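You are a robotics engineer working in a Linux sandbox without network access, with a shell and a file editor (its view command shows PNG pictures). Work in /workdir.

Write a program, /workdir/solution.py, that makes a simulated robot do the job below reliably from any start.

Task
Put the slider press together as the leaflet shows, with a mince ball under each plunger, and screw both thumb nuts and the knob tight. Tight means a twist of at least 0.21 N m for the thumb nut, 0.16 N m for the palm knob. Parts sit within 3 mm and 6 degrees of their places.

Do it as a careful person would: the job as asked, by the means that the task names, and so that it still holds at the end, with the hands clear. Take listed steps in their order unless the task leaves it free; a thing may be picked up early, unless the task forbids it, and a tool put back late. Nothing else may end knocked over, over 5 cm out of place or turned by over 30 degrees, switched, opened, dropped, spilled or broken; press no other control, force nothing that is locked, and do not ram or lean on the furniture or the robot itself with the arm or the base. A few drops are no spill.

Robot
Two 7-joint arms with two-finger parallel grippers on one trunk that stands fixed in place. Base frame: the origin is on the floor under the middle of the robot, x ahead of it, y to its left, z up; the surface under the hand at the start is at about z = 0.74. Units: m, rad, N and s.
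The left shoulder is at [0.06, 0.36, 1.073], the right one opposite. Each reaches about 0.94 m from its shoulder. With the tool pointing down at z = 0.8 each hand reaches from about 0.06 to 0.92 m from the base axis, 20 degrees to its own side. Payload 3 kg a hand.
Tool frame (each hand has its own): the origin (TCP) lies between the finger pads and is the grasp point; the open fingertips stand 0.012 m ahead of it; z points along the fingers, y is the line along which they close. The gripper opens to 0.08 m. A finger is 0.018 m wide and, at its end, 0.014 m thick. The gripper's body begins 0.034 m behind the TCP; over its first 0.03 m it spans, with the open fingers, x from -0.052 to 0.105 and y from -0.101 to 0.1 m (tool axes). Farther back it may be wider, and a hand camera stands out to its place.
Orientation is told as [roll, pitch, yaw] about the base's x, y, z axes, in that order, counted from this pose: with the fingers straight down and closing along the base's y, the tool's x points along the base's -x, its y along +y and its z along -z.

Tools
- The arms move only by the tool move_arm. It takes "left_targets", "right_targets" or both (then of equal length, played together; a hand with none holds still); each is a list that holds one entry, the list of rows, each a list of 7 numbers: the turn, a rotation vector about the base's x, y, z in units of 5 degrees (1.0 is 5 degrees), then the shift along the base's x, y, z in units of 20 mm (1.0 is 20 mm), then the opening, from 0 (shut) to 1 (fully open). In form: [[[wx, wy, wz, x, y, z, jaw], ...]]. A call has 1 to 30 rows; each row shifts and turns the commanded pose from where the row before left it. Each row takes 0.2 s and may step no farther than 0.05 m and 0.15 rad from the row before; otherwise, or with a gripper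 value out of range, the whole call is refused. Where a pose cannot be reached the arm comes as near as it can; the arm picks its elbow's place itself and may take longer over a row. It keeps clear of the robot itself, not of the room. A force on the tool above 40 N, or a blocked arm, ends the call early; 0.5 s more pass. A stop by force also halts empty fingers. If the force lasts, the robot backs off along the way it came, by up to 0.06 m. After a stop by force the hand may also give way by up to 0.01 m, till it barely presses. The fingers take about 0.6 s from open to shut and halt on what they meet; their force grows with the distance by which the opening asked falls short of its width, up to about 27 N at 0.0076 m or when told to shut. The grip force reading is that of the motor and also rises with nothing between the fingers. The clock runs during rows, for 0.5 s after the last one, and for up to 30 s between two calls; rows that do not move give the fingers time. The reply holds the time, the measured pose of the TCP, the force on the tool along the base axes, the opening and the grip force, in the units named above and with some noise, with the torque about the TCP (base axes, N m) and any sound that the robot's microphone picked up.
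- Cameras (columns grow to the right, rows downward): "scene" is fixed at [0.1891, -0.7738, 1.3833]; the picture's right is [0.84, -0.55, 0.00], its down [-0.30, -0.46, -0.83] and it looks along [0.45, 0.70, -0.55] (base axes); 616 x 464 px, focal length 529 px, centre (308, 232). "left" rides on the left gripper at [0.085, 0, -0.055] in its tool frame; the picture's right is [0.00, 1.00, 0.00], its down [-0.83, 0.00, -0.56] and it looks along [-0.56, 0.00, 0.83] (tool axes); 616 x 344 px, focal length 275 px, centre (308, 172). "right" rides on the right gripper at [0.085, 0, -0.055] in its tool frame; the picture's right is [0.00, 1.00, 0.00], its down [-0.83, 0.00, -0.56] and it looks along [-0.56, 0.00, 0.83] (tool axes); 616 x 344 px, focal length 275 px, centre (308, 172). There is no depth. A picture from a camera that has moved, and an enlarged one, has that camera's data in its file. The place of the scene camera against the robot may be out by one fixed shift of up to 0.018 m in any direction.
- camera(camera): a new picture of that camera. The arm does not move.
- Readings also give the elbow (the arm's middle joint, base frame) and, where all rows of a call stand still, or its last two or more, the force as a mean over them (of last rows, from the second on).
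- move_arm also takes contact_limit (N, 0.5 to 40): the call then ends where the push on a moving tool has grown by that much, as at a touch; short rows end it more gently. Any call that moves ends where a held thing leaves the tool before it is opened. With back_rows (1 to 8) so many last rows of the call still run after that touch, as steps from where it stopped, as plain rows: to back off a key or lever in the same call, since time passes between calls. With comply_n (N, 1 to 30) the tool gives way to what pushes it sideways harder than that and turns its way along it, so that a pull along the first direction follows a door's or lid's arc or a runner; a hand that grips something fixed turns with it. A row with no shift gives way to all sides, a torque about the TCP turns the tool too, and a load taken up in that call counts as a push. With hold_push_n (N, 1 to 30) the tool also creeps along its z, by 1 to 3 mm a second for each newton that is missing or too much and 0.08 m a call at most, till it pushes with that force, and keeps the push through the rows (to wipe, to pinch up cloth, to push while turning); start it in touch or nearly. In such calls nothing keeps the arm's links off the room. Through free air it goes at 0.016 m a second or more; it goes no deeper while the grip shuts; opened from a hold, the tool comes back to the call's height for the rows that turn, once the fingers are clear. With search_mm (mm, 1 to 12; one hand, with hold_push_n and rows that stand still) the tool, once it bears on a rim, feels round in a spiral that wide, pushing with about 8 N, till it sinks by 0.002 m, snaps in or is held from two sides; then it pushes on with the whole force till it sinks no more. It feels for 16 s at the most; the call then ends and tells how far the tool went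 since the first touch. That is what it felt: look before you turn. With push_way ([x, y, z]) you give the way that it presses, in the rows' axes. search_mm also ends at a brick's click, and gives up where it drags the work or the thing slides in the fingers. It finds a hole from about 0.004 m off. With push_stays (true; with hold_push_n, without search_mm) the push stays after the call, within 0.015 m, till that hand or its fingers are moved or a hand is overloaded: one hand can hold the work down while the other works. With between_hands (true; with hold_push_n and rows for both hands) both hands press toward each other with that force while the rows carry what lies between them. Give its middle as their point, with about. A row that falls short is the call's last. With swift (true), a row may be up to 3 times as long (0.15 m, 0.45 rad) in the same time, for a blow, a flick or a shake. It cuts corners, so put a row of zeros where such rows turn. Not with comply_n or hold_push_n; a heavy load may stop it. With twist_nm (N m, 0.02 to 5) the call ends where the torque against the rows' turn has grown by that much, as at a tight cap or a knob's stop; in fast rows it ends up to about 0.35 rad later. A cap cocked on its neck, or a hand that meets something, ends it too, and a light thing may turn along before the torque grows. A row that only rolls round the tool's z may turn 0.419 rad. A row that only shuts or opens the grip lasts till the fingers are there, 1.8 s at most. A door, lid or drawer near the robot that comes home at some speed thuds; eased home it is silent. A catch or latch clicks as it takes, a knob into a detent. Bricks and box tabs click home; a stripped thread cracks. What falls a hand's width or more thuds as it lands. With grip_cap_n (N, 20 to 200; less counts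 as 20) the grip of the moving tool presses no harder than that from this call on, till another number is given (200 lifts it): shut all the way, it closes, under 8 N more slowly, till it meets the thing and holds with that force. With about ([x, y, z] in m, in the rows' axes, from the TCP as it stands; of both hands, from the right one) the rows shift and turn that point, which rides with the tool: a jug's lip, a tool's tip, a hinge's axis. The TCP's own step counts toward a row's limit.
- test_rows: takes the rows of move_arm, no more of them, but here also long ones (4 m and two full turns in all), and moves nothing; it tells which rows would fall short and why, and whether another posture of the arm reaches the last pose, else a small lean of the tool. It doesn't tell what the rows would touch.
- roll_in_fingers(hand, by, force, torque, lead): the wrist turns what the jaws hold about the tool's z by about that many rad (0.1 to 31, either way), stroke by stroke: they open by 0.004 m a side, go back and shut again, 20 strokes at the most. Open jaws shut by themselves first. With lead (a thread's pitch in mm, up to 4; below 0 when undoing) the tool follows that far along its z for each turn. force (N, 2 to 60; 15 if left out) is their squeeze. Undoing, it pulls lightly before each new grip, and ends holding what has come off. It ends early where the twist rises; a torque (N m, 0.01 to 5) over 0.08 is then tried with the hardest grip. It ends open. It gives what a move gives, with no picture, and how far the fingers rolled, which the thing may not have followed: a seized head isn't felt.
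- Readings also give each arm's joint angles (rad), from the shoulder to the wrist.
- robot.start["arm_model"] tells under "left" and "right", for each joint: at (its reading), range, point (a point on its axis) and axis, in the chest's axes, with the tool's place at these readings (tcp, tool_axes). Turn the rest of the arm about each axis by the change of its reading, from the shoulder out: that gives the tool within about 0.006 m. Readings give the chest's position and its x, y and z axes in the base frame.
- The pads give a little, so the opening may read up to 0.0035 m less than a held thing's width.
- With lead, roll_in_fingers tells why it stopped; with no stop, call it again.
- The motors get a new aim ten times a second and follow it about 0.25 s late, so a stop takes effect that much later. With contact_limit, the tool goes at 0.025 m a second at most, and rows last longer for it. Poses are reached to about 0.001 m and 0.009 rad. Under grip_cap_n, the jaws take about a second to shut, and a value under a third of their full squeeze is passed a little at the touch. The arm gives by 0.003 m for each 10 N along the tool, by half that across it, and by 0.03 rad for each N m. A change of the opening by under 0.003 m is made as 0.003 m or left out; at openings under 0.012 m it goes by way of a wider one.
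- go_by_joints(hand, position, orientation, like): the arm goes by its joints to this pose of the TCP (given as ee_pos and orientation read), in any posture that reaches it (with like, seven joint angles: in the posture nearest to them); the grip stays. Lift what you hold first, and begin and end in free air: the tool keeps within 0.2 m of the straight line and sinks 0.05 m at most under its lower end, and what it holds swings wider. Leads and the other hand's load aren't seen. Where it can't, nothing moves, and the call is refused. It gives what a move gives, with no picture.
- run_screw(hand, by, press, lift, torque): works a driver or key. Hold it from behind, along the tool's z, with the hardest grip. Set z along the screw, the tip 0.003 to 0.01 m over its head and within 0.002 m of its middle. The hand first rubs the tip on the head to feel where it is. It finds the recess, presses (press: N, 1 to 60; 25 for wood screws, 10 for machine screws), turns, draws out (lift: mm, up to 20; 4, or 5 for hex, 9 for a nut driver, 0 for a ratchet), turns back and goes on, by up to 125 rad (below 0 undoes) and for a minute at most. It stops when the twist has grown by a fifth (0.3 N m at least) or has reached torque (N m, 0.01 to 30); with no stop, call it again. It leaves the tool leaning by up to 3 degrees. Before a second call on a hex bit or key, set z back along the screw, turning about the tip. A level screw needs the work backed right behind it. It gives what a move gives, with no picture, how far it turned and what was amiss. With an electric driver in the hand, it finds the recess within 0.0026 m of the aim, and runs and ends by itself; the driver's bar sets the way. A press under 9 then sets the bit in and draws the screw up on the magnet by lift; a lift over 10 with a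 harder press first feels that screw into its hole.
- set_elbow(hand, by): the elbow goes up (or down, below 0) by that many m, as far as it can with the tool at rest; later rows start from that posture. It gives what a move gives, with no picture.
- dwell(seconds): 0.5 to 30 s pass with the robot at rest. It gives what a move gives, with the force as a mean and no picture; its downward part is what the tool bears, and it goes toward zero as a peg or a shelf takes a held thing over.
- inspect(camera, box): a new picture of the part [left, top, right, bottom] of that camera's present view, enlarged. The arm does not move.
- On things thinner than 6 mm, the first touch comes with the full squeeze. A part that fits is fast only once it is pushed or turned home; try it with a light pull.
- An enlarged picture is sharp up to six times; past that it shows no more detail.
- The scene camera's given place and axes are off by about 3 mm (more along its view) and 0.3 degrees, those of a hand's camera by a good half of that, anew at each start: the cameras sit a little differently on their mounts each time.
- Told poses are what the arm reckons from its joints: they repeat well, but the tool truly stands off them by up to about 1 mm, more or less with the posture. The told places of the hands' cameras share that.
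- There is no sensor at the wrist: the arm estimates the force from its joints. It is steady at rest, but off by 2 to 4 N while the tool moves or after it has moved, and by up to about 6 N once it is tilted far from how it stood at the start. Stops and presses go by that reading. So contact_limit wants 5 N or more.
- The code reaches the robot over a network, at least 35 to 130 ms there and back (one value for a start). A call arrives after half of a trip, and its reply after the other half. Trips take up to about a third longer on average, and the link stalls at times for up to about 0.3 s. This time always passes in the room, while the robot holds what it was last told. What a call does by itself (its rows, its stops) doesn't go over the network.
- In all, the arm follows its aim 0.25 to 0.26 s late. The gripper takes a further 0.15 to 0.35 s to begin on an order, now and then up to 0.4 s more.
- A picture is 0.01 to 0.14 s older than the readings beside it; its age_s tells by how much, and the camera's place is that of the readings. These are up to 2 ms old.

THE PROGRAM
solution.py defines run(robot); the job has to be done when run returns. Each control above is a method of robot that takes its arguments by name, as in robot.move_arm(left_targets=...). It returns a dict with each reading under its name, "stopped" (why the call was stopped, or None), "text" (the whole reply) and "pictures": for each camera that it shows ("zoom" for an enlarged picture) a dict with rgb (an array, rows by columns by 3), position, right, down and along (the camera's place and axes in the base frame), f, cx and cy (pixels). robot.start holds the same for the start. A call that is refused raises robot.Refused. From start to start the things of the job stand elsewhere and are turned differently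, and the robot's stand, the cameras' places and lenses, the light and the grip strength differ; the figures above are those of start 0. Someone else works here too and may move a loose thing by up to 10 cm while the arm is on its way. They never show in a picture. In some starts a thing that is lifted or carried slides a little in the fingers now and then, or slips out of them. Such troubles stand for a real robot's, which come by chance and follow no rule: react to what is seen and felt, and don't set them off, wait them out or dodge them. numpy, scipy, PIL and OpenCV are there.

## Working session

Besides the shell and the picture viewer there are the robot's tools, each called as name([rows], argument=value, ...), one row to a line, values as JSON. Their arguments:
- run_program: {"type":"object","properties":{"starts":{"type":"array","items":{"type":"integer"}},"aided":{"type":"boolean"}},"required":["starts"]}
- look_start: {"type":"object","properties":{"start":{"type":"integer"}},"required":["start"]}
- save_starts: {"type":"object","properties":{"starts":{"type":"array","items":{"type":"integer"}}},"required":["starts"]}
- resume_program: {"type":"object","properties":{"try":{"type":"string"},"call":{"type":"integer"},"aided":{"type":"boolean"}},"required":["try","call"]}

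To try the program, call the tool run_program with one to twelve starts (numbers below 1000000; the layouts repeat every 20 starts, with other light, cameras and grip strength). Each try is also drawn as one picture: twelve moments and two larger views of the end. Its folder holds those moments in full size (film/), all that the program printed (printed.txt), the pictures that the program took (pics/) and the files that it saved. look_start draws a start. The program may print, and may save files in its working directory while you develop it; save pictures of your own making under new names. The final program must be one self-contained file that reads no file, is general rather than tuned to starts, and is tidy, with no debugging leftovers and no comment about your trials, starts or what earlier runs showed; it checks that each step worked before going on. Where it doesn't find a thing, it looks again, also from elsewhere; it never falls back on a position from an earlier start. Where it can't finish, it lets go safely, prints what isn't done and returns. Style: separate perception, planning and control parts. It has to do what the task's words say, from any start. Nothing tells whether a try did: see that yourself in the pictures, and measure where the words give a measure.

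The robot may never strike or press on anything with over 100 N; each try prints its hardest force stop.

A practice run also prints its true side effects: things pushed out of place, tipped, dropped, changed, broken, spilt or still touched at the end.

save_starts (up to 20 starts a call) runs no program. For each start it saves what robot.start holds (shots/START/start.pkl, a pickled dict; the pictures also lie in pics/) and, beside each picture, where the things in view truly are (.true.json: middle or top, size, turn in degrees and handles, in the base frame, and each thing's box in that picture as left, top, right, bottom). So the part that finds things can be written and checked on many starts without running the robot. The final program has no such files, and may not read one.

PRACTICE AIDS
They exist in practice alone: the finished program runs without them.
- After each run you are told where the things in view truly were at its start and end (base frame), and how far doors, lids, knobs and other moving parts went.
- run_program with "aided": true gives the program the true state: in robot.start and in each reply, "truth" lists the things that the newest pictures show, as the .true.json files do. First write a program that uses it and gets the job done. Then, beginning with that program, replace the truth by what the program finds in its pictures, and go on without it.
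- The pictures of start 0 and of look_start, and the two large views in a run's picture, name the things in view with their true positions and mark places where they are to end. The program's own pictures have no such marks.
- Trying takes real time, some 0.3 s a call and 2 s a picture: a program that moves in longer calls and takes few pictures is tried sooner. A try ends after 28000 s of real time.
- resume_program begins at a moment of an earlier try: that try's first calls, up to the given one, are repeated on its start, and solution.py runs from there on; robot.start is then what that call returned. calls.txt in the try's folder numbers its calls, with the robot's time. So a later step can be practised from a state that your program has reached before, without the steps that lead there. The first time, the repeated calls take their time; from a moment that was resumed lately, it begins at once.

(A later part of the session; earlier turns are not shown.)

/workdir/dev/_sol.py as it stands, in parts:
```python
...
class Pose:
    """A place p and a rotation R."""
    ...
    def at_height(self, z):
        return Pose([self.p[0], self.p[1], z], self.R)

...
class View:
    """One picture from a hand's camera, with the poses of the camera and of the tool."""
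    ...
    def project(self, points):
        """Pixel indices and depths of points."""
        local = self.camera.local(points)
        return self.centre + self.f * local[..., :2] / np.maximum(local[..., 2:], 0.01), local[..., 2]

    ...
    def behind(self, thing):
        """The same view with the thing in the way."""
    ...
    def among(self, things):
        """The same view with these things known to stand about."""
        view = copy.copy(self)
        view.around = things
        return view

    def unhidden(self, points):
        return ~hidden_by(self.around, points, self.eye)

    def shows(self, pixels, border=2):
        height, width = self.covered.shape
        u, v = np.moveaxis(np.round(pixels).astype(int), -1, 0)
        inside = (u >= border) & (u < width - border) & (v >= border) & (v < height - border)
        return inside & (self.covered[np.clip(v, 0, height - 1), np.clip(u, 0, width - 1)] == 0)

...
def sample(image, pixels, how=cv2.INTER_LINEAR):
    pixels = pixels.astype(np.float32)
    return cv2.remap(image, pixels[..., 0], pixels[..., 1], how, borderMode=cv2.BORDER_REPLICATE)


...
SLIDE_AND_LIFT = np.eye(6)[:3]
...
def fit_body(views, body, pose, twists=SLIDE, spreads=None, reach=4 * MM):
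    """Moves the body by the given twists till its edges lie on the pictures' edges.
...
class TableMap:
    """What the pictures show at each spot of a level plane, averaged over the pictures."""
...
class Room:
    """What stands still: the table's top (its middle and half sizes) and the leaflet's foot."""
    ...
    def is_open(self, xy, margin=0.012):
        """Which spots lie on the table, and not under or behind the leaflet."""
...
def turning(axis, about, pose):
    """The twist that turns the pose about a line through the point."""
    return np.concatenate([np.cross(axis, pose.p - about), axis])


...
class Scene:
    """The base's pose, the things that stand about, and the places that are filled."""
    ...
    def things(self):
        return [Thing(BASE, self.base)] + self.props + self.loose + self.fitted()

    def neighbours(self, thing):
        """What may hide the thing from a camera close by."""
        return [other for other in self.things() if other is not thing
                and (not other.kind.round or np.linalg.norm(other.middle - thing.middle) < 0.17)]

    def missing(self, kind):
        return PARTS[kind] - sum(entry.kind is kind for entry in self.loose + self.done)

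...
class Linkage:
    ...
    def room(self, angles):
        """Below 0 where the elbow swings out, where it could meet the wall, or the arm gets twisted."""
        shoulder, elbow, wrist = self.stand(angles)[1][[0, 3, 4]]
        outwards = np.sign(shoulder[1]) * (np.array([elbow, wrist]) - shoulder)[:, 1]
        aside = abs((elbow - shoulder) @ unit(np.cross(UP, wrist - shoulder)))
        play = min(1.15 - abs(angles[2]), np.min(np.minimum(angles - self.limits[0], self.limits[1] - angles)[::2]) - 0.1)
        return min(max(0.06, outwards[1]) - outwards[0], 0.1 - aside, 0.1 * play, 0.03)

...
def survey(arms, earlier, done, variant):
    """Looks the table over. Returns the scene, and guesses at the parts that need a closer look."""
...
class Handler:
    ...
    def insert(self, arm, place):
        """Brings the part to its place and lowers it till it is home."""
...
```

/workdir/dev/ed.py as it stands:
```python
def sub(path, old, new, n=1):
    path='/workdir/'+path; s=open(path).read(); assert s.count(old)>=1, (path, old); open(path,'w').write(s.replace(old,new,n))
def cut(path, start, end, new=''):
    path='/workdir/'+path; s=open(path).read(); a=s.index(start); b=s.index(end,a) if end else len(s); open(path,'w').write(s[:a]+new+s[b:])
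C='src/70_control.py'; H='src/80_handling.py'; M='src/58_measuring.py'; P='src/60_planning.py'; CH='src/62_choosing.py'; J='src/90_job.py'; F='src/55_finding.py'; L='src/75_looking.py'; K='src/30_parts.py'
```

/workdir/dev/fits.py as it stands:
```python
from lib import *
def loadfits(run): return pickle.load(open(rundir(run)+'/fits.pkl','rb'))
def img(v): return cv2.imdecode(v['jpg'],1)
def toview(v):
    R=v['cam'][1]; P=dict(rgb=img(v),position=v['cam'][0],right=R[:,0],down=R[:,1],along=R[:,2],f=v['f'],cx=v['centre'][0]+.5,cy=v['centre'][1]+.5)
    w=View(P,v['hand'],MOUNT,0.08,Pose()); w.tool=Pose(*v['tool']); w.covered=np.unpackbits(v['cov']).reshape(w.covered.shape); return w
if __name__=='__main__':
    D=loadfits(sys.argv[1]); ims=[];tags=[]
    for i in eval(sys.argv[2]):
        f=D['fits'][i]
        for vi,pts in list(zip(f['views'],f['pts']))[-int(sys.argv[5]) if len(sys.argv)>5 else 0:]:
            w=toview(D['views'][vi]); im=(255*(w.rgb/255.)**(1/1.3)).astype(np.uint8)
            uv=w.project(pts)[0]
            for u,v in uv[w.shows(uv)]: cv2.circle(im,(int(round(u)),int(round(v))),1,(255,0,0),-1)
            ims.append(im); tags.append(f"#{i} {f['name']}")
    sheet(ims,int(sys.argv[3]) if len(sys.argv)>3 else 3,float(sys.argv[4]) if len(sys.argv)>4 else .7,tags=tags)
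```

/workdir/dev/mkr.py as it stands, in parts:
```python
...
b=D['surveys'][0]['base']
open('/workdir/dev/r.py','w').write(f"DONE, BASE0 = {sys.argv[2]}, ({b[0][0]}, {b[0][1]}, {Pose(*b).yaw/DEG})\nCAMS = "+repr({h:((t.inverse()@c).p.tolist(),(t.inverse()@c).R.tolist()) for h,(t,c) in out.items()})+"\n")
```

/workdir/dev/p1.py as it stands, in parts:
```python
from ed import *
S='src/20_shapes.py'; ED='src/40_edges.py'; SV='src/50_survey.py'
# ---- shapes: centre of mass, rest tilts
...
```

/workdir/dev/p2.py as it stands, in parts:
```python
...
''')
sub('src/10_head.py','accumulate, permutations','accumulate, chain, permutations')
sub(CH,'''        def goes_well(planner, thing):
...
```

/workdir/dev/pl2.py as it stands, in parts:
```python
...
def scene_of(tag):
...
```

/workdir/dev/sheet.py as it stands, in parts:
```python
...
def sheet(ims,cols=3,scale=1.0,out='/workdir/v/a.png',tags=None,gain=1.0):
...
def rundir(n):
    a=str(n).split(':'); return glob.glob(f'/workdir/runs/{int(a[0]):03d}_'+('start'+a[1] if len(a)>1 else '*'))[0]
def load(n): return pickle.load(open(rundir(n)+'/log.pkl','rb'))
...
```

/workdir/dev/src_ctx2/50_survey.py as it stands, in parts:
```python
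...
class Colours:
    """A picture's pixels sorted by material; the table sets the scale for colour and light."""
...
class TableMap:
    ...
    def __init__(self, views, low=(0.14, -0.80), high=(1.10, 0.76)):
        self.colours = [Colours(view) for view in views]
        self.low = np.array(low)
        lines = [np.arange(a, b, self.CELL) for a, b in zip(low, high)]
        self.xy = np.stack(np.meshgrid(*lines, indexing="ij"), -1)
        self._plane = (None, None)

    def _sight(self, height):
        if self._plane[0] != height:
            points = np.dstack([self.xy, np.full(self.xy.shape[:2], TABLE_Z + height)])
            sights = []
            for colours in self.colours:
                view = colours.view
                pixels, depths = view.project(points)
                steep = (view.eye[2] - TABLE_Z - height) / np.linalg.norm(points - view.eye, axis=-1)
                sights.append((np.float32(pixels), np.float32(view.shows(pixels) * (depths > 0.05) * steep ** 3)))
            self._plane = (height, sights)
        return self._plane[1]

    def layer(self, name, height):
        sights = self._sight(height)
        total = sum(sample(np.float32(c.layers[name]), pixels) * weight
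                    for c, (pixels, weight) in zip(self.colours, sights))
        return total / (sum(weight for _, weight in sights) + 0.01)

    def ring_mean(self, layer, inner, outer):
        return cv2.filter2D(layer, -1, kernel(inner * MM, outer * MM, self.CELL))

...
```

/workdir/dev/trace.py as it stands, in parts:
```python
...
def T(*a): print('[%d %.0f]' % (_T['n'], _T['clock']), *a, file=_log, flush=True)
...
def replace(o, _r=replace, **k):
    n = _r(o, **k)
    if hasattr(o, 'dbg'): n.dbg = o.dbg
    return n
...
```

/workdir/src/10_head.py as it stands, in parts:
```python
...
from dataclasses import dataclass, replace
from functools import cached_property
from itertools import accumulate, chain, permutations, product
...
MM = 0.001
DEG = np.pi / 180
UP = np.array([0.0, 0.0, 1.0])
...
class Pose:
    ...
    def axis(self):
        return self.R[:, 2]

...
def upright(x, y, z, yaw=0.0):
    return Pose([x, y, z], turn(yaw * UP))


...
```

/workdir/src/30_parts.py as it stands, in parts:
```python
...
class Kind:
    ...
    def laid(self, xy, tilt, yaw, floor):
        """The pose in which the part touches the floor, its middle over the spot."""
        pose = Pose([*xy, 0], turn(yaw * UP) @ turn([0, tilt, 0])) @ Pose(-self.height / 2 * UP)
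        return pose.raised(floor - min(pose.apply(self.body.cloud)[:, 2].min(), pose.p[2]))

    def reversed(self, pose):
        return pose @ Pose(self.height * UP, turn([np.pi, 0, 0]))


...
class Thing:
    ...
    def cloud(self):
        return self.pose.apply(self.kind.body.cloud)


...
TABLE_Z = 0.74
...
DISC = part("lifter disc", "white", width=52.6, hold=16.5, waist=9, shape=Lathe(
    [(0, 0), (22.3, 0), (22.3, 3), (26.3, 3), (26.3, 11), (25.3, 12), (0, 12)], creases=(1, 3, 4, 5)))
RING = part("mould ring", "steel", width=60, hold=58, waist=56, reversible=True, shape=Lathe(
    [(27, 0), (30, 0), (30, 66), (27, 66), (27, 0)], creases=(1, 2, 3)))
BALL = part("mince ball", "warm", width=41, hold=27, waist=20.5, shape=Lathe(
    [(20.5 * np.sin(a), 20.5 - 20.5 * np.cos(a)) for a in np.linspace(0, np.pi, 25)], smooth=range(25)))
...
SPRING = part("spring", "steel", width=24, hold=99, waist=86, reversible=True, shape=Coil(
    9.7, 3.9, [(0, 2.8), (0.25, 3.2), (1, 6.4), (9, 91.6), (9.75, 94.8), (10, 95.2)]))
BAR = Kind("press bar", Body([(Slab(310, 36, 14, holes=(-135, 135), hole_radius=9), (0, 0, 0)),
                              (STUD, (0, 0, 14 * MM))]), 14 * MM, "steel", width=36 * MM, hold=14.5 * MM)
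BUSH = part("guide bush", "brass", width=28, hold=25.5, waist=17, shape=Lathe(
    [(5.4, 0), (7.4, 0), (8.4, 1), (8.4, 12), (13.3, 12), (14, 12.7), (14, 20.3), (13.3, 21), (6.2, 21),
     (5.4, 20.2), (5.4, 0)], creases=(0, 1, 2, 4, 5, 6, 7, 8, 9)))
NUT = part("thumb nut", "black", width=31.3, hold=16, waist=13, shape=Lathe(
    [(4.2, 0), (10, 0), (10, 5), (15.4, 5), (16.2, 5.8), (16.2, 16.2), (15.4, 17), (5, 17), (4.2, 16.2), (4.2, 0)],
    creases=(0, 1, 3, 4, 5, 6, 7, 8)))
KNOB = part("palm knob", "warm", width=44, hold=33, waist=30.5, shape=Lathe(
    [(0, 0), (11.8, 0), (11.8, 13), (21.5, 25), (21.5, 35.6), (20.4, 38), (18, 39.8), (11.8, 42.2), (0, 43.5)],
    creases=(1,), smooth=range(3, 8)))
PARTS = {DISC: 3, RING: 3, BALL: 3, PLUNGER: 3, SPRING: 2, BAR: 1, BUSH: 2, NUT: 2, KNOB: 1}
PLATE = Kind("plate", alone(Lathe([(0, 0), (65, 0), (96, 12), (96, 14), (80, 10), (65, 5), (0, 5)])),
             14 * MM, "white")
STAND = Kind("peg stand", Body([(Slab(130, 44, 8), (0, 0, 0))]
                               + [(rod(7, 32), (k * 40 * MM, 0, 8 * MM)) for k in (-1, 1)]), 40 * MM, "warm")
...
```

```bash
cd /workdir; sed -i "s#out='v/a.png'#out='/workdir/v/a.png'#" dev/sheet.py; cat > dev/dr.py <<'EOF'
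from fits import *
K={k.name:k for k in list(PARTS)+[PLATE,STAND]}
def drops(tag): return pickle.load(open(rundir(tag)+'/drops.pkl','rb'))
def drop_scene(D):
    (tp,tR),half,lf=D['room']
    return Scene(Room(Pose(tp,tR),half,lf and Pose(*lf)),Pose(*D['base']),[Thing(K[n],Pose(p,R)) for n,p,R in D['props']],[],[])
if __name__=='__main__':
    ims=[];tags=[]
    for s in (22,25,28,33):
        D=drops(f'25:{s}')
        for st in D['studies']:
            if st['truth']['tilt']>10 and 'ball' not in st['kind']:
                for v in st['views']: ims.append(img(v)); tags.append(f"{s} {st['kind']} {st['truth']['tilt']}")
    sheet(ims,6,.42,tags=tags,gain=1.2)
EOF
cd dev; python3 dr.py; sed -n 1,94p ../src/40_edges.py; sed -n 200,212p ../src/40_edges.py; sed -n 135,222p ../src/20_shapes.py
```

```text
# ======================================================================================
# Perception: pictures, and fitting a model's edges to them
# ======================================================================================

def camera_pose(picture):
    """The camera's pose; its R has the columns right, down and along."""
    axes = np.stack([picture["right"], picture["down"], picture["along"]], 1)
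    return Pose(picture["position"], Rotation.from_matrix(axes).as_matrix())


def hidden_by(things, points, eye):
    hidden = np.zeros(len(points), bool)
    for thing in things:
        hidden |= thing.kind.body.hides(thing.pose.local(points), thing.pose.local(eye))
    return hidden


class View:
    """One picture from a hand's camera, with the poses of the camera and of the tool."""

    def __init__(self, picture, hand, mount, gap, correction):
        self.told = camera_pose(picture)
        self.camera = self.told @ correction
        self.f = float(picture["f"])
        self.centre = np.array([picture["cx"], picture["cy"]], float) - 0.5
        self.rgb = np.asarray(picture["rgb"])
        self.hand, self.tool = hand, self.told @ mount.inverse()
        self.covered = np.zeros(self.rgb.shape[:2], np.uint8)
        self.around = []
        for hull in finger_hulls(gap):
            self.cover(self.tool.apply(hull))

    @property
    def eye(self):
        return self.camera.p

    def project(self, points):
        """Pixel indices and depths of points."""
        local = self.camera.local(points)
        return self.centre + self.f * local[..., :2] / np.maximum(local[..., 2:], 0.01), local[..., 2]

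    def rays(self, pixels):
        flat = (np.asarray(pixels, float) - self.centre) / self.f
        return np.concatenate([flat, np.ones(flat.shape[:-1] + (1,))], -1) @ self.camera.R.T

    def on_plane(self, pixels, z):
        rays = self.rays(pixels)
        return self.eye + rays * (z - self.eye[2]) / np.minimum(rays[..., 2:], -1e-3)

    def cover(self, points):
        """Marks what lies behind the convex hull of these points as hidden."""
        outline = cv2.convexHull(np.clip(np.round(self.project(points)[0]), -8000, 8000).astype(np.int32))
        cv2.fillConvexPoly(self.covered, outline, 1)

    def behind(self, thing):
        """The same view with the thing in the way."""
        view = copy.copy(self)
        view.covered = self.covered.copy()
        for shape, offset in thing.kind.body.members:
            points = thing.pose.apply(shape.cloud() + offset)
            points = points[self.project(points)[1] > 0.01]
            view.cover(points + 1.5 * MM * unit(points - thing.middle))
        return view

    def among(self, things):
        """The same view with these things known to stand about."""
        view = copy.copy(self)
        view.around = things
        return view

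    def unhidden(self, points):
        return ~hidden_by(self.around, points, self.eye)

    def shows(self, pixels, border=2):
        height, width = self.covered.shape
        u, v = np.moveaxis(np.round(pixels).astype(int), -1, 0)
        inside = (u >= border) & (u < width - border) & (v >= border) & (v < height - border)
        return inside & (self.covered[np.clip(v, 0, height - 1), np.clip(u, 0, width - 1)] == 0)

    def tones(self, blur):
        """The picture on a scale where an edge in the shade counts nearly as one in the light."""
        return np.log(cv2.GaussianBlur(self.rgb.astype(np.float32), (0, 0), blur) + 25)

    @cached_property
    def edge_tones(self):
        return self.tones(0.8)


def sample(image, pixels, how=cv2.INTER_LINEAR):
    pixels = pixels.astype(np.float32)
    return cv2.remap(image, pixels[..., 0], pixels[..., 1], how, borderMode=cv2.BORDER_REPLICATE)


                                            (1.2 * MM, [0.3 * MM, 0.2 * MM, 0.12 * MM])]):
        hits = [EdgeHits(view, body, pose, span) for view in views]
        slopes = np.vstack([np.zeros((0, 6))] + [h.twist_slopes(pose.p) for h in hits]) @ twists.T
        if len(slopes) < 15:
            return Fit(pose, 0.0, len(slopes))
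        if stage == 0:
            step = np.concatenate([best_shift(hits, slopes[:, :2], reach), np.zeros(len(twists) - 2)])
        else:
            step, support = solve_edges(hits, slopes, spreads, past, widths)
        past += step
        pose = pose.twisted(step @ twists)
    return Fit(pose, support, len(slopes))

        turns, heights = np.array(rise, float).T
        angle = np.arange(0, turns[-1], 1.5 * EDGE_STEP / (2 * np.pi * radius * MM)) * 2 * np.pi
        self.line = np.stack([radius * np.cos(angle), radius * np.sin(angle),
                              np.interp(angle / (2 * np.pi), turns, heights)], 1) * MM
        self.tangents = unit(np.gradient(self.line, axis=0))
        self.wire = wire * MM / 2
        self.envelope = rod(radius + wire / 2, heights[-1] + wire / 2)

    def contains(self, points):
        return self.envelope.contains(points)

    def bounds(self):
        return self.envelope.bounds()

    def mass_heights(self):
        return self.envelope.mass_heights()

    def cloud(self):
        return self.envelope.cloud()

    def edges(self, eye):
        rays = unit(self.line - eye)
        beside = self.wire * unit(np.cross(self.tangents, rays))
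        points, tangents = joined((self.line + side * beside, self.tangents) for side in (1, -1))
        rays = unit(points - eye)
        reach = rays @ (self.line - eye).T
        miss = np.sum((self.line - eye) ** 2, 1) - reach ** 2
        ahead = reach < np.linalg.norm(points - eye, axis=1, keepdims=True) - 2 * self.wire
        seen = ~np.any(ahead & (miss < (1.1 * self.wire) ** 2), 1)
        return points[seen], tangents[seen]


def box_corners(bounds):
    return np.array([[x, y, z] for x in bounds[:, 0] for y in bounds[:, 1] for z in bounds[:, 2]])


def ray_meets(shape, points, eye):
    """Which of the rays from the points to the eye pass through the shape (all in its frame)."""
    low, high = shape.bounds()
    way = unit(eye - points)
    way = np.where(np.abs(way) < 1e-9, 1e-9, way)
    a, b = (low - points) / way, (high - points) / way
    near, far = np.maximum(np.minimum(a, b).max(1), 0), np.maximum(a, b).min(1)
    crossing = np.flatnonzero(far > near)
    meets = np.zeros(len(points), bool)
    if len(crossing):
        along = np.linspace(near[crossing], far[crossing], 48, axis=1)
        probes = points[crossing, None] + along[..., None] * way[crossing, None]
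        meets[crossing] = shape.contains(probes).any(1)
    return meets


class Body:
    """Shapes fixed to one another, each at its offset."""

    def __init__(self, members):
        self.members = [(shape, np.array(offset, float)) for shape, offset in members]

    def shifted(self, by):
        return Body([(shape, offset + by) for shape, offset in self.members])

    @cached_property
    def cloud(self):
        """Points all over the surface, for keeping clear of it."""
        return np.vstack([shape.cloud() + offset for shape, offset in self.members])

    def hides(self, points, eye, own_edges=False):
        """Which points the body hides. A coil sorts out its own edges, and hides all else."""
        hidden = np.zeros(len(points), bool)
        for shape, offset in self.members:
            if not (own_edges and isinstance(shape, Coil)):
                hidden |= ray_meets(shape, points - offset, eye - offset)
        return hidden

    def visible_edges(self, eye):
        found = [(shape.edges(eye - offset), offset) for shape, offset in self.members]
        points, tangents = joined((p + offset, t) for (p, t), offset in found)
        seen = ~self.hides(points, eye, own_edges=True)
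        return points[seen], tangents[seen]


def alone(shape):
    return Body([(shape, (0, 0, 0))])


def rod(radius, height):
    return Lathe([(0, 0), (radius, 0), (radius, height - 0.8), (radius - 0.8, height), (0, height)], creases=(2, 3))
```

View /workdir/v/a.png

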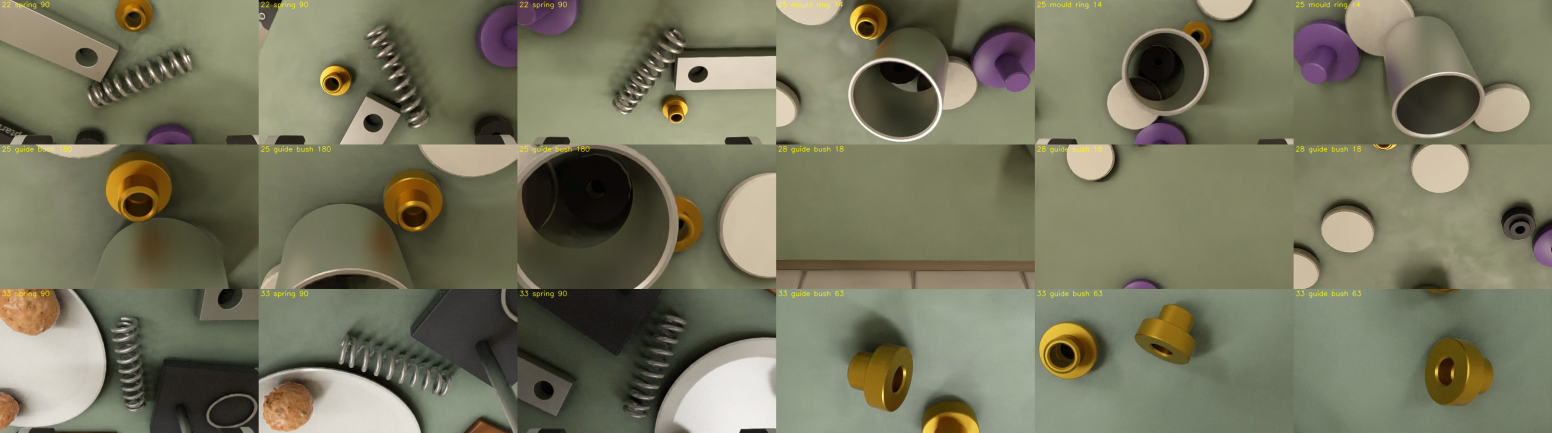

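```bash
cd /workdir; cat > src/59_strays.py <<'EOF'


# ======================================================================================
# Perception: parts that have fallen, and may lie anyhow
# ======================================================================================

PALE = ("white", "steel")


def find_strays(table_map, scene, kind):
    """Guesses at where a missing part lies: patches of its colour that nothing known accounts for."""
    alike = PALE if kind.colour in PALE else (kind.colour,)
    table_map = table_map.behind([thing for thing in scene.things() if thing.kind.colour in alike])
    over_press = np.all(np.abs((table_map.xy - scene.base.p[:2]) @ scene.base.R[:2, :2]) < [0.17, 0.06], -1)
    heights = np.array([kind.girth / 2, 0.045, 0.07, 0.1, 0.14])
    cue = "busy" if kind is SPRING else kind.colour
    scores = np.array([table_map.ring_mean(table_map.layer(cue, height), 0, 0.4 * kind.girth / MM) for height in heights])
    scores[1:] *= over_press
    peaks = table_map.peaks(scores.max(0) * scene.room.is_open(table_map.xy, 0), 0.2, 0.06, scene.missing(kind) + 2)
    return [Thing(kind, Pose([*place, TABLE_Z + heights[scores[(..., *cell)].argmax()] - kind.height / 2]))
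            for place, _, cell in peaks]


def poses_at(kind, xy, floor, tilts):
    """Poses on a floor in these tilts, and in so many directions that one of them is near enough to fit."""
    size = np.hypot(kind.girth, kind.height) / 2
    for tilt in tilts:
        whole = np.pi if kind.reversible and abs(tilt - np.pi / 2) < 1 * DEG else 2 * np.pi
        for yaw in np.linspace(0, whole, max(1, int(whole * np.sin(tilt) * size / 0.006)), endpoint=False):
            yield kind.laid(xy, tilt, yaw, floor)


def fit_loose(views, kind, pose, reach):
    """Fits a part that may be tilted any way."""
    middle = Thing(kind, pose).middle
    free = [*zip(SLIDE_AND_LIFT, (0.05, 0.05, 3 * MM))]
    if kind is not BALL:
        free += [(turning(axis, middle, pose), 0.2) for axis in pose.R.T[:2 if kind.round and kind is not SPRING else 3]]
    return fit_body(views, kind.body, pose, *zip(*free), reach)


def best_fit(views, kind, poses):
    def merit(fit):
        return (fit.support - 0.35) * fit.count

    fits = sorted((fit_loose(views, kind, pose, 14 * MM) for pose in poses), key=merit)[-6:]
    for spins in (8 if kind is SPRING else 1, 1):
        fits = [fit_loose(views, kind, fit.pose @ upright(0, 0, 0, 2 * np.pi * k / spins), 5 * MM)
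                for fit in sorted(fits, key=merit)[-6:] for k in range(spins)]
    return max(fits, key=merit)


def colour_share(views, thing):
    """How much of what the pictures show at the thing's place has its colour."""
    points, hits = thing.middle + 0.7 * (thing.cloud() - thing.middle), []
    for view in views:
        pixels = view.project(points)[0]
        pixels = np.round(pixels[view.shows(pixels) & view.unhidden(points)]).astype(int)
        hits += list(Colours(view).layers[thing.kind.colour][pixels[:, 1], pixels[:, 0]])
    return np.mean(hits) if hits else 0.0


def identify(views, scene, guess):
    """The part that the pictures show near the guess, in whatever pose it has; or None."""
    kind, xy = guess.kind, guess.middle[:2]
    views = [view.among(scene.neighbours(guess)) for view in views]
    under = np.vstack([thing.cloud() for thing in scene.things()])
    under = under[(np.linalg.norm(under[:, :2] - xy, axis=1) < 0.012) & (under[:, 2] < guess.middle[2] + 0.015), 2]
    floors = [TABLE_Z] + [under.max()] * len(under[:1]) if len(under) else [TABLE_Z]
    most = 0 if kind is BALL or not kind.round else 90 if kind.reversible else 180
    rests = np.unique(kind.rests[:most + 1]) if most else np.zeros(0)
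    for tilts in (rests, np.arange(12, most, 15)):
        poses = [pose for floor in floors for pose in poses_at(kind, xy, floor, tilts * DEG)]
        fit = best_fit(views, kind, poses + [guess.pose])
        pose = kind.reversed(fit.pose) if kind.reversible and fit.pose.axis[2] < 0 else fit.pose
        identify.dbg = (fit, colour_share(views, Thing(kind, pose)))
        if fit.support > 0.55:
            if pose.tilt < 4 * DEG:
                pose = upright(*(Thing(kind, pose).middle - kind.height / 2 * UP), pose.yaw)
            return Thing(kind, pose)
    return None
EOF
cat > /tmp/u.py <<'EOF'
import sys; sys.path.insert(0,'/workdir/dev')
from ed import *
S='src/50_survey.py'
sub(S,"        self.colours = [Colours(view) for view in views]\n","        self.views, self.colours = views, [Colours(view) for view in views]\n")
sub(S,"            for colours in self.colours:\n                view = colours.view\n","            for view in self.views:\n")
sub(S,"    def _sight(self, height):","""    def behind(self, things):
        \"\"\"The same map without what these things cover in the pictures.\"\"\"
        table_map = copy.copy(self)
        table_map.views, table_map._plane = [reduce(View.behind, things, view) for view in self.views], (None, None)
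        return table_map

    def _sight(self, height):""")
sub('src/10_head.py',"import cached_property","import cached_property, reduce")
EOF
python3 /tmp/u.py; cat > dev/id1.py <<'EOF'
from dr import *
import time
def others(D,st):
    sc=drop_scene(D); names={k.name.split()[-1]:k for k in PARTS}
    for t in D['truth']:
        k=names.get(t['name'].split()[-1])
        if k and t['tilt']<10 and np.linalg.norm(np.subtract(t['centre'],st['truth']['centre']))>.01 and k is not BAR:
            sc.loose.append(Thing(k,Pose(np.array(t['centre'])-k.height/2*UP)))
    return sc
ims=[];tags=[]
for tag in sys.argv[1:]:
    D=drops(tag)
    for st in D['studies']:
        k=K[st['kind']]; views=[toview(v) for v in st['views']]; sc=others(D,st); t0=time.time()
        if not views: continue
        r=identify(views,sc,Thing(k,Pose(st['guess']))); f,c=identify.dbg
        print(tag,k.name,'true tilt',st['truth']['tilt'],'->',r and round(r.pose.tilt/DEG),'err',((Thing(k,f.pose).middle-st['truth']['centre'])/MM).round(1),'sup %.2f n%d col %.2f tilt %.0f t%.0f'%(f.support,f.count,c,f.pose.tilt/DEG,time.time()-t0),flush=True)
EOF
cd dev; export OMP_NUM_THREADS=1; (python3 id1.py 25:22 25:24 25:28 > /tmp/a.txt 2>&1 & python3 id1.py 25:25 25:33 > /tmp/b.txt 2>&1; wait); cat /tmp/a.txt /tmp/b.txt
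```

```text
25:22 mould ring true tilt 0 -> 0 err [-0.7  1.6 -0.5] sup 0.61 n1166 col 0.06 tilt 0 t3
25:22 mince ball true tilt 0 -> None err [-0.8  1.6  0.8] sup 0.47 n456 col 0.97 tilt 0 t0
25:22 plunger true tilt 0 -> 0 err [ 0.1 -0.4 -0.6] sup 0.61 n1344 col 1.00 tilt 0 t10
25:22 spring true tilt 90 -> 90 err [-0.1  1.8  0.5] sup 0.59 n1533 col 0.45 tilt 90 t6
25:22 lifter disc true tilt 0 -> 0 err [-0.8  1.8 -0.1] sup 0.81 n1007 col 1.00 tilt 1 t5
25:24 mould ring true tilt 0 -> 0 err [ 2.  -0.8 -1.9] sup 0.75 n1275 col 0.12 tilt 0 t3
25:24 mince ball true tilt 0 -> None err [ 1.1 -0.  -0.5] sup 0.41 n479 col 0.99 tilt 0 t0
25:24 plunger true tilt 0 -> 0 err [ 2.  -0.1 -1.2] sup 0.57 n1360 col 0.99 tilt 0 t11
25:24 lifter disc true tilt 0 -> 0 err [ 2.1  0.1 -0.7] sup 0.77 n1019 col 1.00 tilt 1 t5
25:24 guide bush true tilt 0 -> 0 err [ 1.  -0.4  0.3] sup 0.80 n796 col 0.83 tilt 1 t5
25:28 lifter disc true tilt 0 -> 0 err [-6.8  1.8 -0.9] sup 0.79 n1014 col 1.00 tilt 1 t4
25:28 mould ring true tilt 0 -> 0 err [ 1.  -1.5 -1.7] sup 0.69 n1367 col 0.06 tilt 0 t4
25:28 mince ball true tilt 0 -> None err [21.4 -9.3 -0.1] sup 0.08 n443 col 0.00 tilt 0 t0
25:28 plunger true tilt 0 -> 0 err [13.7 -6.  -1.7] sup 0.57 n1294 col 0.99 tilt 0 t10
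25:28 guide bush true tilt 18 -> None err [  10.8   15.3 -204.3] sup 0.02 n259 col 0.00 tilt 27 t9
25:25 mould ring true tilt 14 -> None err [-2.1 -1.2 -2.5] sup 0.47 n1221 col 0.25 tilt 14 t27
25:25 plunger true tilt 0 -> None err [-2.3 -0.9 -0.9] sup 0.40 n1353 col 0.97 tilt 1 t47
25:25 lifter disc true tilt 0 -> None err [-2.8  0.2 -1.2] sup 0.47 n1012 col 0.98 tilt 1 t25
25:25 mince ball true tilt 0 -> None err [0.1 0.3 0.6] sup 0.44 n485 col 0.99 tilt 0 t0
25:25 guide bush true tilt 180 -> None err [-1.7  0.6  1.3] sup 0.42 n940 col 0.71 tilt 172 t17
25:25 spring true tilt 0 -> 0 err [ 0.3  0.3 -1. ] sup 0.58 n1004 col 0.82 tilt 0 t4
25:33 mould ring true tilt 0 -> 0 err [ 0.3  0.4 -0.5] sup 0.69 n1332 col 0.11 tilt 0 t3
25:33 plunger true tilt 0 -> None err [ 0.4  1.8 -1. ] sup 0.53 n1341 col 0.93 tilt 0 t31
25:33 lifter disc true tilt 0 -> 0 err [-0.5  1.6 -1. ] sup 0.68 n1020 col 1.00 tilt 0 t3
25:33 mince ball true tilt 46 -> None err [-0.4 -0.4 -0.7] sup 0.50 n437 col 0.99 tilt 0 t0
25:33 spring true tilt 90 -> 90 err [ 0.3  2.5 -1.1] sup 0.58 n1526 col 0.47 tilt 90 t5
25:33 guide bush true tilt 63 -> 63 err [ 0.4  2.6 -1. ] sup 0.72 n949 col 0.96 tilt 63 t4
```

```bash
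cd /workdir/dev; cat > /tmp/u.py <<'EOF'
import sys; sys.path.insert(0,'/workdir/dev')
from ed import *
S='src/59_strays.py'
cut(S,"def best_fit(",None,'''def merit_of(fit):
    return (fit.support - 0.3) * fit.count


def best_fit(views, kind, poses):
    fits = [fit_loose(views, kind, pose, 14 * MM) for pose in poses]
    for spins in (8 if kind is SPRING else 1, 1):
        fits = [fit_loose(views, kind, fit.pose @ upright(0, 0, 0, 2 * np.pi * k / spins), 5 * MM)
                for fit in sorted(fits, key=merit_of)[-6:] for k in range(spins)]
    return max(fits, key=merit_of)


def colour_share(views, colour, points):
    """How many of the points have this colour in the pictures that show them."""
    hits = []
    for view in views:
        pixels = view.project(points)[0]
        pixels = np.round(pixels[view.shows(pixels) & view.unhidden(points)]).astype(int)
        hits += list(Colours(view).layers[colour][pixels[:, 1], pixels[:, 0]])
    return np.mean(hits) if hits else 0.0


def identify(views, scene, guess):
    """The part that the pictures show near the guess, in whatever pose it has; or None.

    The tilts in which it rests by itself are tried first, then those in which it may lean on something.
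    """
    kind, xy = guess.kind, guess.middle[:2]
    views = [view.among(scene.neighbours(guess)) for view in views]

    def has_its_colour(thing, least):
        inner = thing.middle + 0.7 * (thing.cloud() - thing.middle)
        return kind.colour == "steel" or colour_share(views, kind.colour, inner) > least

    if not has_its_colour(guess, 0.05):
        return None
    points = np.vstack([thing.cloud() for thing in scene.things()])
    under = points[(np.linalg.norm(points[:, :2] - xy, axis=1) < 0.012) & (points[:, 2] < guess.middle[2] + 0.015)]
    floors = {TABLE_Z, under[:, 2].max(initial=TABLE_Z)}
    most = 0 if kind in (BALL, BAR) else 90 if kind.reversible else 180
    poses = [guess.pose]
    for tilts in (np.unique(kind.rests[:most + 1]) if most else [], np.arange(12, most, 15)):
        fit = best_fit(views, kind, poses + [pose for floor in floors for pose in poses_at(kind, xy, floor, tilts)])
        poses = [fit.pose]
        if fit.support > 0.55:
            break
    thing = Thing(kind, kind.reversed(fit.pose) if kind.reversible and fit.pose.axis[2] < 0 else fit.pose)
    if thing.pose.tilt < 4 * DEG:
        thing.pose = upright(*(thing.middle - kind.height / 2 * UP), thing.pose.yaw)
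    identify.dbg = (fit, colour_share(views, kind.colour, thing.middle + 0.7 * (thing.cloud() - thing.middle)))
    return thing if fit.support > 0.35 and fit.count > 100 and has_its_colour(thing, 0.5) else None
''')
sub(S,'"""Poses on a floor in these tilts, and in so many','"""Poses on a floor in these tilts (in degrees), in so many')
sub(S,"    for tilt in tilts:\n        whole","    for tilt in np.multiply(tilts, DEG):\n        whole")
EOF
python3 /tmp/u.py; cat > id2.py <<'EOF'
from dr import *
import time
src=open('id1.py').read(); exec(src[src.index('def others'):src.index('ims=[]')])
for tag in sys.argv[1:]:
    D=drops(tag)
    for st in D['studies']:
        k0=K[st['kind']]; views=[toview(v) for v in st['views']]; sc=others(D,st); out=[]
        for k in (DISC,RING,SPRING,NUT,KNOB,BALL,BUSH):
            if k is k0: continue
            identify.dbg=None
            r=identify(views,sc,Thing(k,Pose(Thing(k0,Pose(st['guess'])).middle).at_height(TABLE_Z)))
            if identify.dbg: f,c=identify.dbg; out.append('%s %s%.2f/%d c%.2f'%(k.name.split()[-1],'FOUND ' if r else '',f.support,f.count,c))
        print(tag,k0.name,out,flush=True)
EOF
export OMP_NUM_THREADS=1; (timeout 550 python3 id2.py 25:22 > /tmp/a.txt 2>&1 & timeout 550 python3 id2.py 25:33 > /tmp/b.txt 2>&1; wait); cat /tmp/a.txt /tmp/b.txt
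```

```text
25:22 mould ring ['spring 0.12/910 c0.13', 'nut 0.24/912 c0.21']
25:22 mince ball ['ring 0.27/952 c0.02', 'spring 0.25/786 c0.11', 'knob FOUND 0.36/613 c0.87']
25:22 plunger ['ring 0.25/920 c0.04', 'spring 0.19/533 c0.15']
25:22 spring ['disc 0.30/1049 c0.21', 'ring 0.20/1070 c0.23', 'nut 0.33/920 c0.09']
25:22 guide bush ['ring 0.00/0 c0.00', 'spring 0.00/0 c0.00']
25:22 lifter disc ['ring 0.18/684 c0.39', 'spring 0.14/513 c0.34']
25:33 mould ring ['disc 0.24/1020 c0.11', 'spring 0.14/924 c0.18', 'nut 0.23/896 c0.50']
25:33 plunger ['ring 0.21/924 c0.15', 'spring 0.15/814 c0.14']
25:33 lifter disc ['ring 0.26/903 c0.49', 'spring 0.16/680 c0.43']
25:33 mince ball ['ring 0.26/988 c0.02', 'spring 0.31/925 c0.01', 'knob 0.34/647 c0.89']
25:33 spring ['disc 0.35/1044 c0.38', 'ring 0.27/1387 c0.53']
25:33 guide bush ['ring 0.26/490 c0.00', 'spring 0.23/671 c0.00']
```

```bash
cd /workdir/dev; cat > /tmp/u.py <<'EOF'
import sys; sys.path.insert(0,'/workdir/dev')
from ed import *
S='src/59_strays.py'
sub(S,'''def best_fit(views, kind, poses):
''','''def best_fit(views, kind, poses):
    """The best fit from any of the poses. Each picture judges it by itself, as they may disagree a little."""
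''')
sub(S,'''    return max(fits, key=merit_of)
''','''    best = max(fits, key=merit_of)
    singly = [fit_body([view], kind.body, best.pose, reach=1.5 * MM) for view in views]
    return replace(best, support=sum(fit.support * fit.count for fit in singly) / max(best.count, 1))
''')
sub(S,"fit.support > 0.55:","fit.support > 0.6:")
EOF
python3 /tmp/u.py; export OMP_NUM_THREADS=1; (timeout 570 sh -c "python3 id1.py 25:25 25:24; python3 id2.py 25:22" > /tmp/a.txt 2>&1 & timeout 570 sh -c "python3 id1.py 25:22 25:33; python3 id2.py 25:33" > /tmp/b.txt 2>&1; wait); cat /tmp/a.txt /tmp/b.txt | cut -c1-120
```

```text
25:25 mould ring true tilt 14 -> 14 err [-2.1 -1.2 -2.5] sup 0.71 n1221 col 0.25 tilt 14 t25
25:25 plunger true tilt 0 -> 0 err [-1.8 -0.4 -1.8] sup 0.46 n1355 col 0.97 tilt 1 t46
25:25 lifter disc true tilt 0 -> 0 err [-2.8  0.2 -1.2] sup 0.55 n1012 col 0.98 tilt 1 t27
25:25 mince ball true tilt 0 -> 0 err [0.1 0.3 0.7] sup 0.52 n484 col 0.99 tilt 0 t1
25:25 guide bush true tilt 180 -> 172 err [-1.7  0.6  1.3] sup 0.51 n940 col 0.71 tilt 172 t19
25:25 spring true tilt 0 -> 0 err [ 0.3  0.3 -1. ] sup 0.61 n1004 col 0.83 tilt 0 t5
25:24 mould ring true tilt 0 -> 0 err [ 2.  -0.8 -1.9] sup 0.80 n1275 col 0.12 tilt 0 t3
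25:24 mince ball true tilt 0 -> 0 err [ 1.1  0.  -0.5] sup 0.47 n481 col 0.99 tilt 0 t1
25:24 plunger true tilt 0 -> 0 err [ 2.  -0.1 -1.2] sup 0.59 n1360 col 0.99 tilt 0 t42
25:24 lifter disc true tilt 0 -> 0 err [ 2.1  0.1 -0.7] sup 0.78 n1019 col 1.00 tilt 1 t4
25:24 guide bush true tilt 0 -> 0 err [ 1.  -0.4  0.3] sup 0.82 n796 col 0.83 tilt 1 t5
25:22 mould ring ['spring 0.12/910 c0.13', 'nut 0.23/912 c0.21']
25:22 mince ball ['ring 0.27/952 c0.02', 'spring 0.25/786 c0.11', 'knob FOUND 0.38/613 c0.87']
25:22 plunger ['ring 0.26/920 c0.04', 'spring 0.18/533 c0.15']
25:22 spring ['disc 0.28/1049 c0.21', 'ring 0.20/1070 c0.23', 'nut 0.34/920 c0.09']
25:22 guide bush ['ring 0.00/0 c0.00', 'spring 0.00/0 c0.00']
25:22 lifter disc ['ring 0.18/684 c0.39', 'spring 0.15/513 c0.34']
25:22 mould ring true tilt 0 -> 0 err [-0.7  1.6 -0.5] sup 0.70 n1166 col 0.06 tilt 0 t3
25:22 mince ball true tilt 0 -> 0 err [-0.8  1.6  0.8] sup 0.53 n455 col 0.97 tilt 0 t1
25:22 plunger true tilt 0 -> 0 err [ 0.1 -0.4 -0.6] sup 0.61 n1344 col 1.00 tilt 0 t9
25:22 spring true tilt 90 -> 90 err [-0.1  1.8  0.5] sup 0.60 n1533 col 0.45 tilt 90 t6
25:22 lifter disc true tilt 0 -> 0 err [-0.8  1.8 -0.1] sup 0.79 n1007 col 1.00 tilt 1 t4
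25:33 mould ring true tilt 0 -> 0 err [ 0.3  0.4 -0.5] sup 0.80 n1332 col 0.11 tilt 0 t3
25:33 plunger true tilt 0 -> 0 err [ 0.4  1.8 -1. ] sup 0.59 n1341 col 0.93 tilt 0 t42
25:33 lifter disc true tilt 0 -> 0 err [-0.5  1.6 -1. ] sup 0.73 n1020 col 1.00 tilt 0 t4
25:33 mince ball true tilt 46 -> 0 err [-0.5 -0.5 -0.7] sup 0.58 n437 col 0.99 tilt 0 t1
25:33 spring true tilt 90 -> 90 err [ 0.6  2.5 -1. ] sup 0.59 n1537 col 0.48 tilt 90 t29
25:33 guide bush true tilt 63 -> 63 err [ 0.4  2.6 -1. ] sup 0.83 n949 col 0.96 tilt 63 t5
25:33 mould ring ['disc 0.25/1020 c0.11', 'spring 0.14/924 c0.18', 'nut 0.23/896 c0.50']
25:33 plunger ['ring 0.22/924 c0.15', 'spring 0.15/814 c0.14']
25:33 lifter disc ['ring 0.27/903 c0.49', 'spring 0.17/680 c0.43']
25:33 mince ball ['ring 0.26/988 c0.02', 'spring 0.32/925 c0.01', 'knob 0.33/647 c0.89']
25:33 spring ['disc 0.36/1044 c0.38', 'ring 0.28/1387 c0.53']
25:33 guide bush ['ring 0.25/490 c0.00', 'spring 0.22/671 c0.00']
```

```bash
cd /workdir/dev; sed -i 's/fit.support > 0.6:/fit.support > 0.55:/; s/fit.support > 0.35 and fit.count/fit.support > 0.4 and fit.count/; /identify.dbg/d' ../src/59_strays.py; cat > st1.py <<'EOF'
from dr import *
import _sol, time
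class A:
    calibrated=True
def resurvey(views,earlier,done):
    _sol.sweep=lambda arms,v: views
    return _sol.survey([A],earlier,done,0)
def topview(views,h=0.012):
    m=TableMap(views); s=m._sight(h)
    im=sum(sample(np.float32(v.rgb),p)*w[...,None] for v,(p,w) in zip(views,s))/(sum(w for _,w in s)[...,None]+1e-3)
    return m,np.uint8(np.clip(255*(im/255)**.75,0,255))
ims=[]
for tag in sys.argv[1:]:
    if os.path.exists(rundir(tag)+'/drops.pkl'):
        D=drops(tag); sc=drop_scene(D); sc.loose=[Thing(K[n],Pose(p,R)) for n,p,R in D['before']]; views=[toview(v) for v in D['sweep']]; done=[]
    else:
        from pl2 import scene_of
        sc,steps=scene_of(tag); S=loadfits(tag)['surveys'][1]; views=[toview(v) for v in S['views']]
        done=[p for st in steps for p in st if (p.kind.name,p.x) in S['done']]
    t0=time.time(); s,g=resurvey(views,sc,done); print(tag,'t%.0f'%(time.time()-t0),{k.name:s.missing(k) for k in PARTS if s.missing(k)},[(t.kind.name.split()[-1]+('' if t in s.loose else '?'),(t.middle/MM-[0,0,740]).round().astype(int).tolist()) for t in g],flush=True)
    m,im=topview(views); im=cv2.resize(im,None,fx=1.0,fy=1.0)
    for t in s.loose+g:
        c=(t.middle[:2]-m.low)/m.CELL; col=(255,0,0) if t not in s.loose else (255,255,0) if t in g else (0,255,255)
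        cv2.circle(im,(int(c[1]),int(c[0])),3,col,-1)
        if t in g: cv2.putText(im,t.kind.name.split()[-1],(int(c[1])+8,int(c[0])),0,.45,col,1,cv2.LINE_AA)
    ims.append(im[20:420,40:-40])
sheet(ims,2,1.0,tags=sys.argv[1:])
EOF
python3 st1.py 25:22 25:25 25:28 25:33 24:3 21:11
```

```text
25:22 t17 {'guide bush': 2, 'thumb nut': 1} [('disc', [411, 266, 6]), ('plunger', [447, 82, 20]), ('ring', [608, 322, 33]), ('knob', [514, 118, 22]), ('ball', [617, -221, 20]), ('nut', [487, 1, 8]), ('spring', [383, 1, 12]), ('disc?', [1076, 186, 26]), ('disc?', [1074, 506, 26]), ('disc?', [408, 264, 26]), ('plunger?', [442, 82, 26]), ('ring?', [1064, 164, 30]), ('ring?', [1064, 240, 30]), ('ring?', [1064, 300, 30]), ('bush?', [334, -30, 14]), ('knob?', [616, -218, 21]), ('knob?', [518, 108, 21]), ('knob?', [806, -800, 21]), ('ball?', [616, -218, 20]), ('ball?', [518, 108, 20]), ('ball?', [806, -800, 20]), ('nut?', [486, 0, 16]), ('nut?', [538, 46, 16]), ('nut?', [624, 330, 16]), ('nut?', [476, 134, 16]), ('spring?', [408, -18, 12]), ('spring?', [350, 22, 12]), ('spring?', [428, 292, 12])]
25:25 t15 {'guide bush': 1, 'thumb nut': 1} [('disc', [532, 309, 6]), ('plunger', [483, 130, 20]), ('ring', [490, 339, 33]), ('bush', [720, 381, 10]), ('knob', [530, 182, 22]), ('spring', [517, -85, 49]), ('disc?', [908, 624, 26]), ('disc?', [1036, 626, 26]), ('disc?', [814, 136, 26]), ('plunger?', [480, 128, 26]), ('ring?', [360, 626, 30]), ('ring?', [858, 626, 30]), ('ring?', [708, 626, 30]), ('bush?', [726, 384, 14]), ('bush?', [464, 364, 14]), ('knob?', [528, 180, 21]), ('knob?', [878, -710, 21]), ('knob?', [1042, -710, 21]), ('nut?', [380, -710, 16]), ('nut?', [538, -710, 16]), ('nut?', [616, -710, 16]), ('spring?', [516, -88, 12]), ('spring?', [1074, -700, 12]), ('spring?', [810, 48, 12])]
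25:28 t17 {'guide bush': 1} [('disc', [478, 251, 6]), ('plunger', [654, 127, 20]), ('ring', [471, 384, 33]), ('bush', [676, 50, 10]), ('knob', [567, -314, 22]), ('ball', [809, -233, 20]), ('nut', [345, 170, 8]), ('nut', [629, 173, 8]), ('spring', [678, -116, 11]), ('disc?', [472, 248, 26]), ('disc?', [812, -46, 26]), ('disc?', [816, -134, 26]), ('plunger?', [648, 126, 26]), ('ring?', [1098, 556, 30]), ('ring?', [1098, -724, 30]), ('ring?', [812, -42, 30]), ('bush?', [674, 52, 14]), ('bush?', [560, 316, 14]), ('knob?', [808, -234, 21]), ('knob?', [570, -316, 21]), ('knob?', [856, -760, 21]), ('ball?', [806, -234, 20]), ('ball?', [572, -314, 20]), ('ball?', [856, -760, 20]), ('nut?', [626, 172, 16]), ('nut?', [376, -760, 16]), ('nut?', [454, -758, 16]), ('nut?', [342, 170, 16]), ('spring?', [648, -136, 12]), ('spring?', [708, -100, 12]), ('spring?', [1088, 556, 12])]
25:33 t17 {'thumb nut': 1, 'palm knob': 1} [('disc', [637, 398, 6]), ('plunger', [621, 346, 20]), ('ring', [463, -100, 33]), ('bush', [579, 213, 10]), ('bush', [563, 168, 10]), ('ball', [447, 55, 20]), ('spring', [587, -247, 14]), ('disc?', [630, 394, 26]), ('disc?', [876, 624, 26]), ('disc?', [998, 624, 26]), ('plunger?', [616, 344, 26]), ('ring?', [870, 624, 30]), ('ring?', [358, 624, 30]), ('ring?', [996, 602, 30]), ('bush?', [578, 216, 14]), ('bush?', [556, 160, 14]), ('knob?', [448, 54, 21]), ('knob?', [1074, -696, 21]), ('knob?', [810, -708, 21]), ('ball?', [448, 54, 20]), ('ball?', [1076, -698, 20]), ('ball?', [810, -708, 20]), ('nut?', [552, -708, 16]), ('nut?', [616, -708, 16]), ('nut?', [418, -708, 16]), ('spring?', [628, -242, 12]), ('spring?', [550, -252, 12]), ('spring?', [612, 380, 12])]
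24:3 t7 {'mould ring': 1} [('bar', [531, 174, 7]), ('bar?', [588, 626, 155]), ('bar?', [442, 624, 155]), ('bar?', [528, 620, 155]), ('ring?', [808, 328, 30]), ('ring?', [486, 626, 30]), ('ring?', [590, 626, 30])]
21:11 t7 {'mould ring': 1} [('bar', [409, 192, 7]), ('bar?', [428, 566, 155]), ('bar?', [488, 566, 155]), ('bar?', [548, 566, 155]), ('ring?', [598, 150, 30]), ('ring?', [1070, -446, 30]), ('ring?', [1076, 136, 30])]
```

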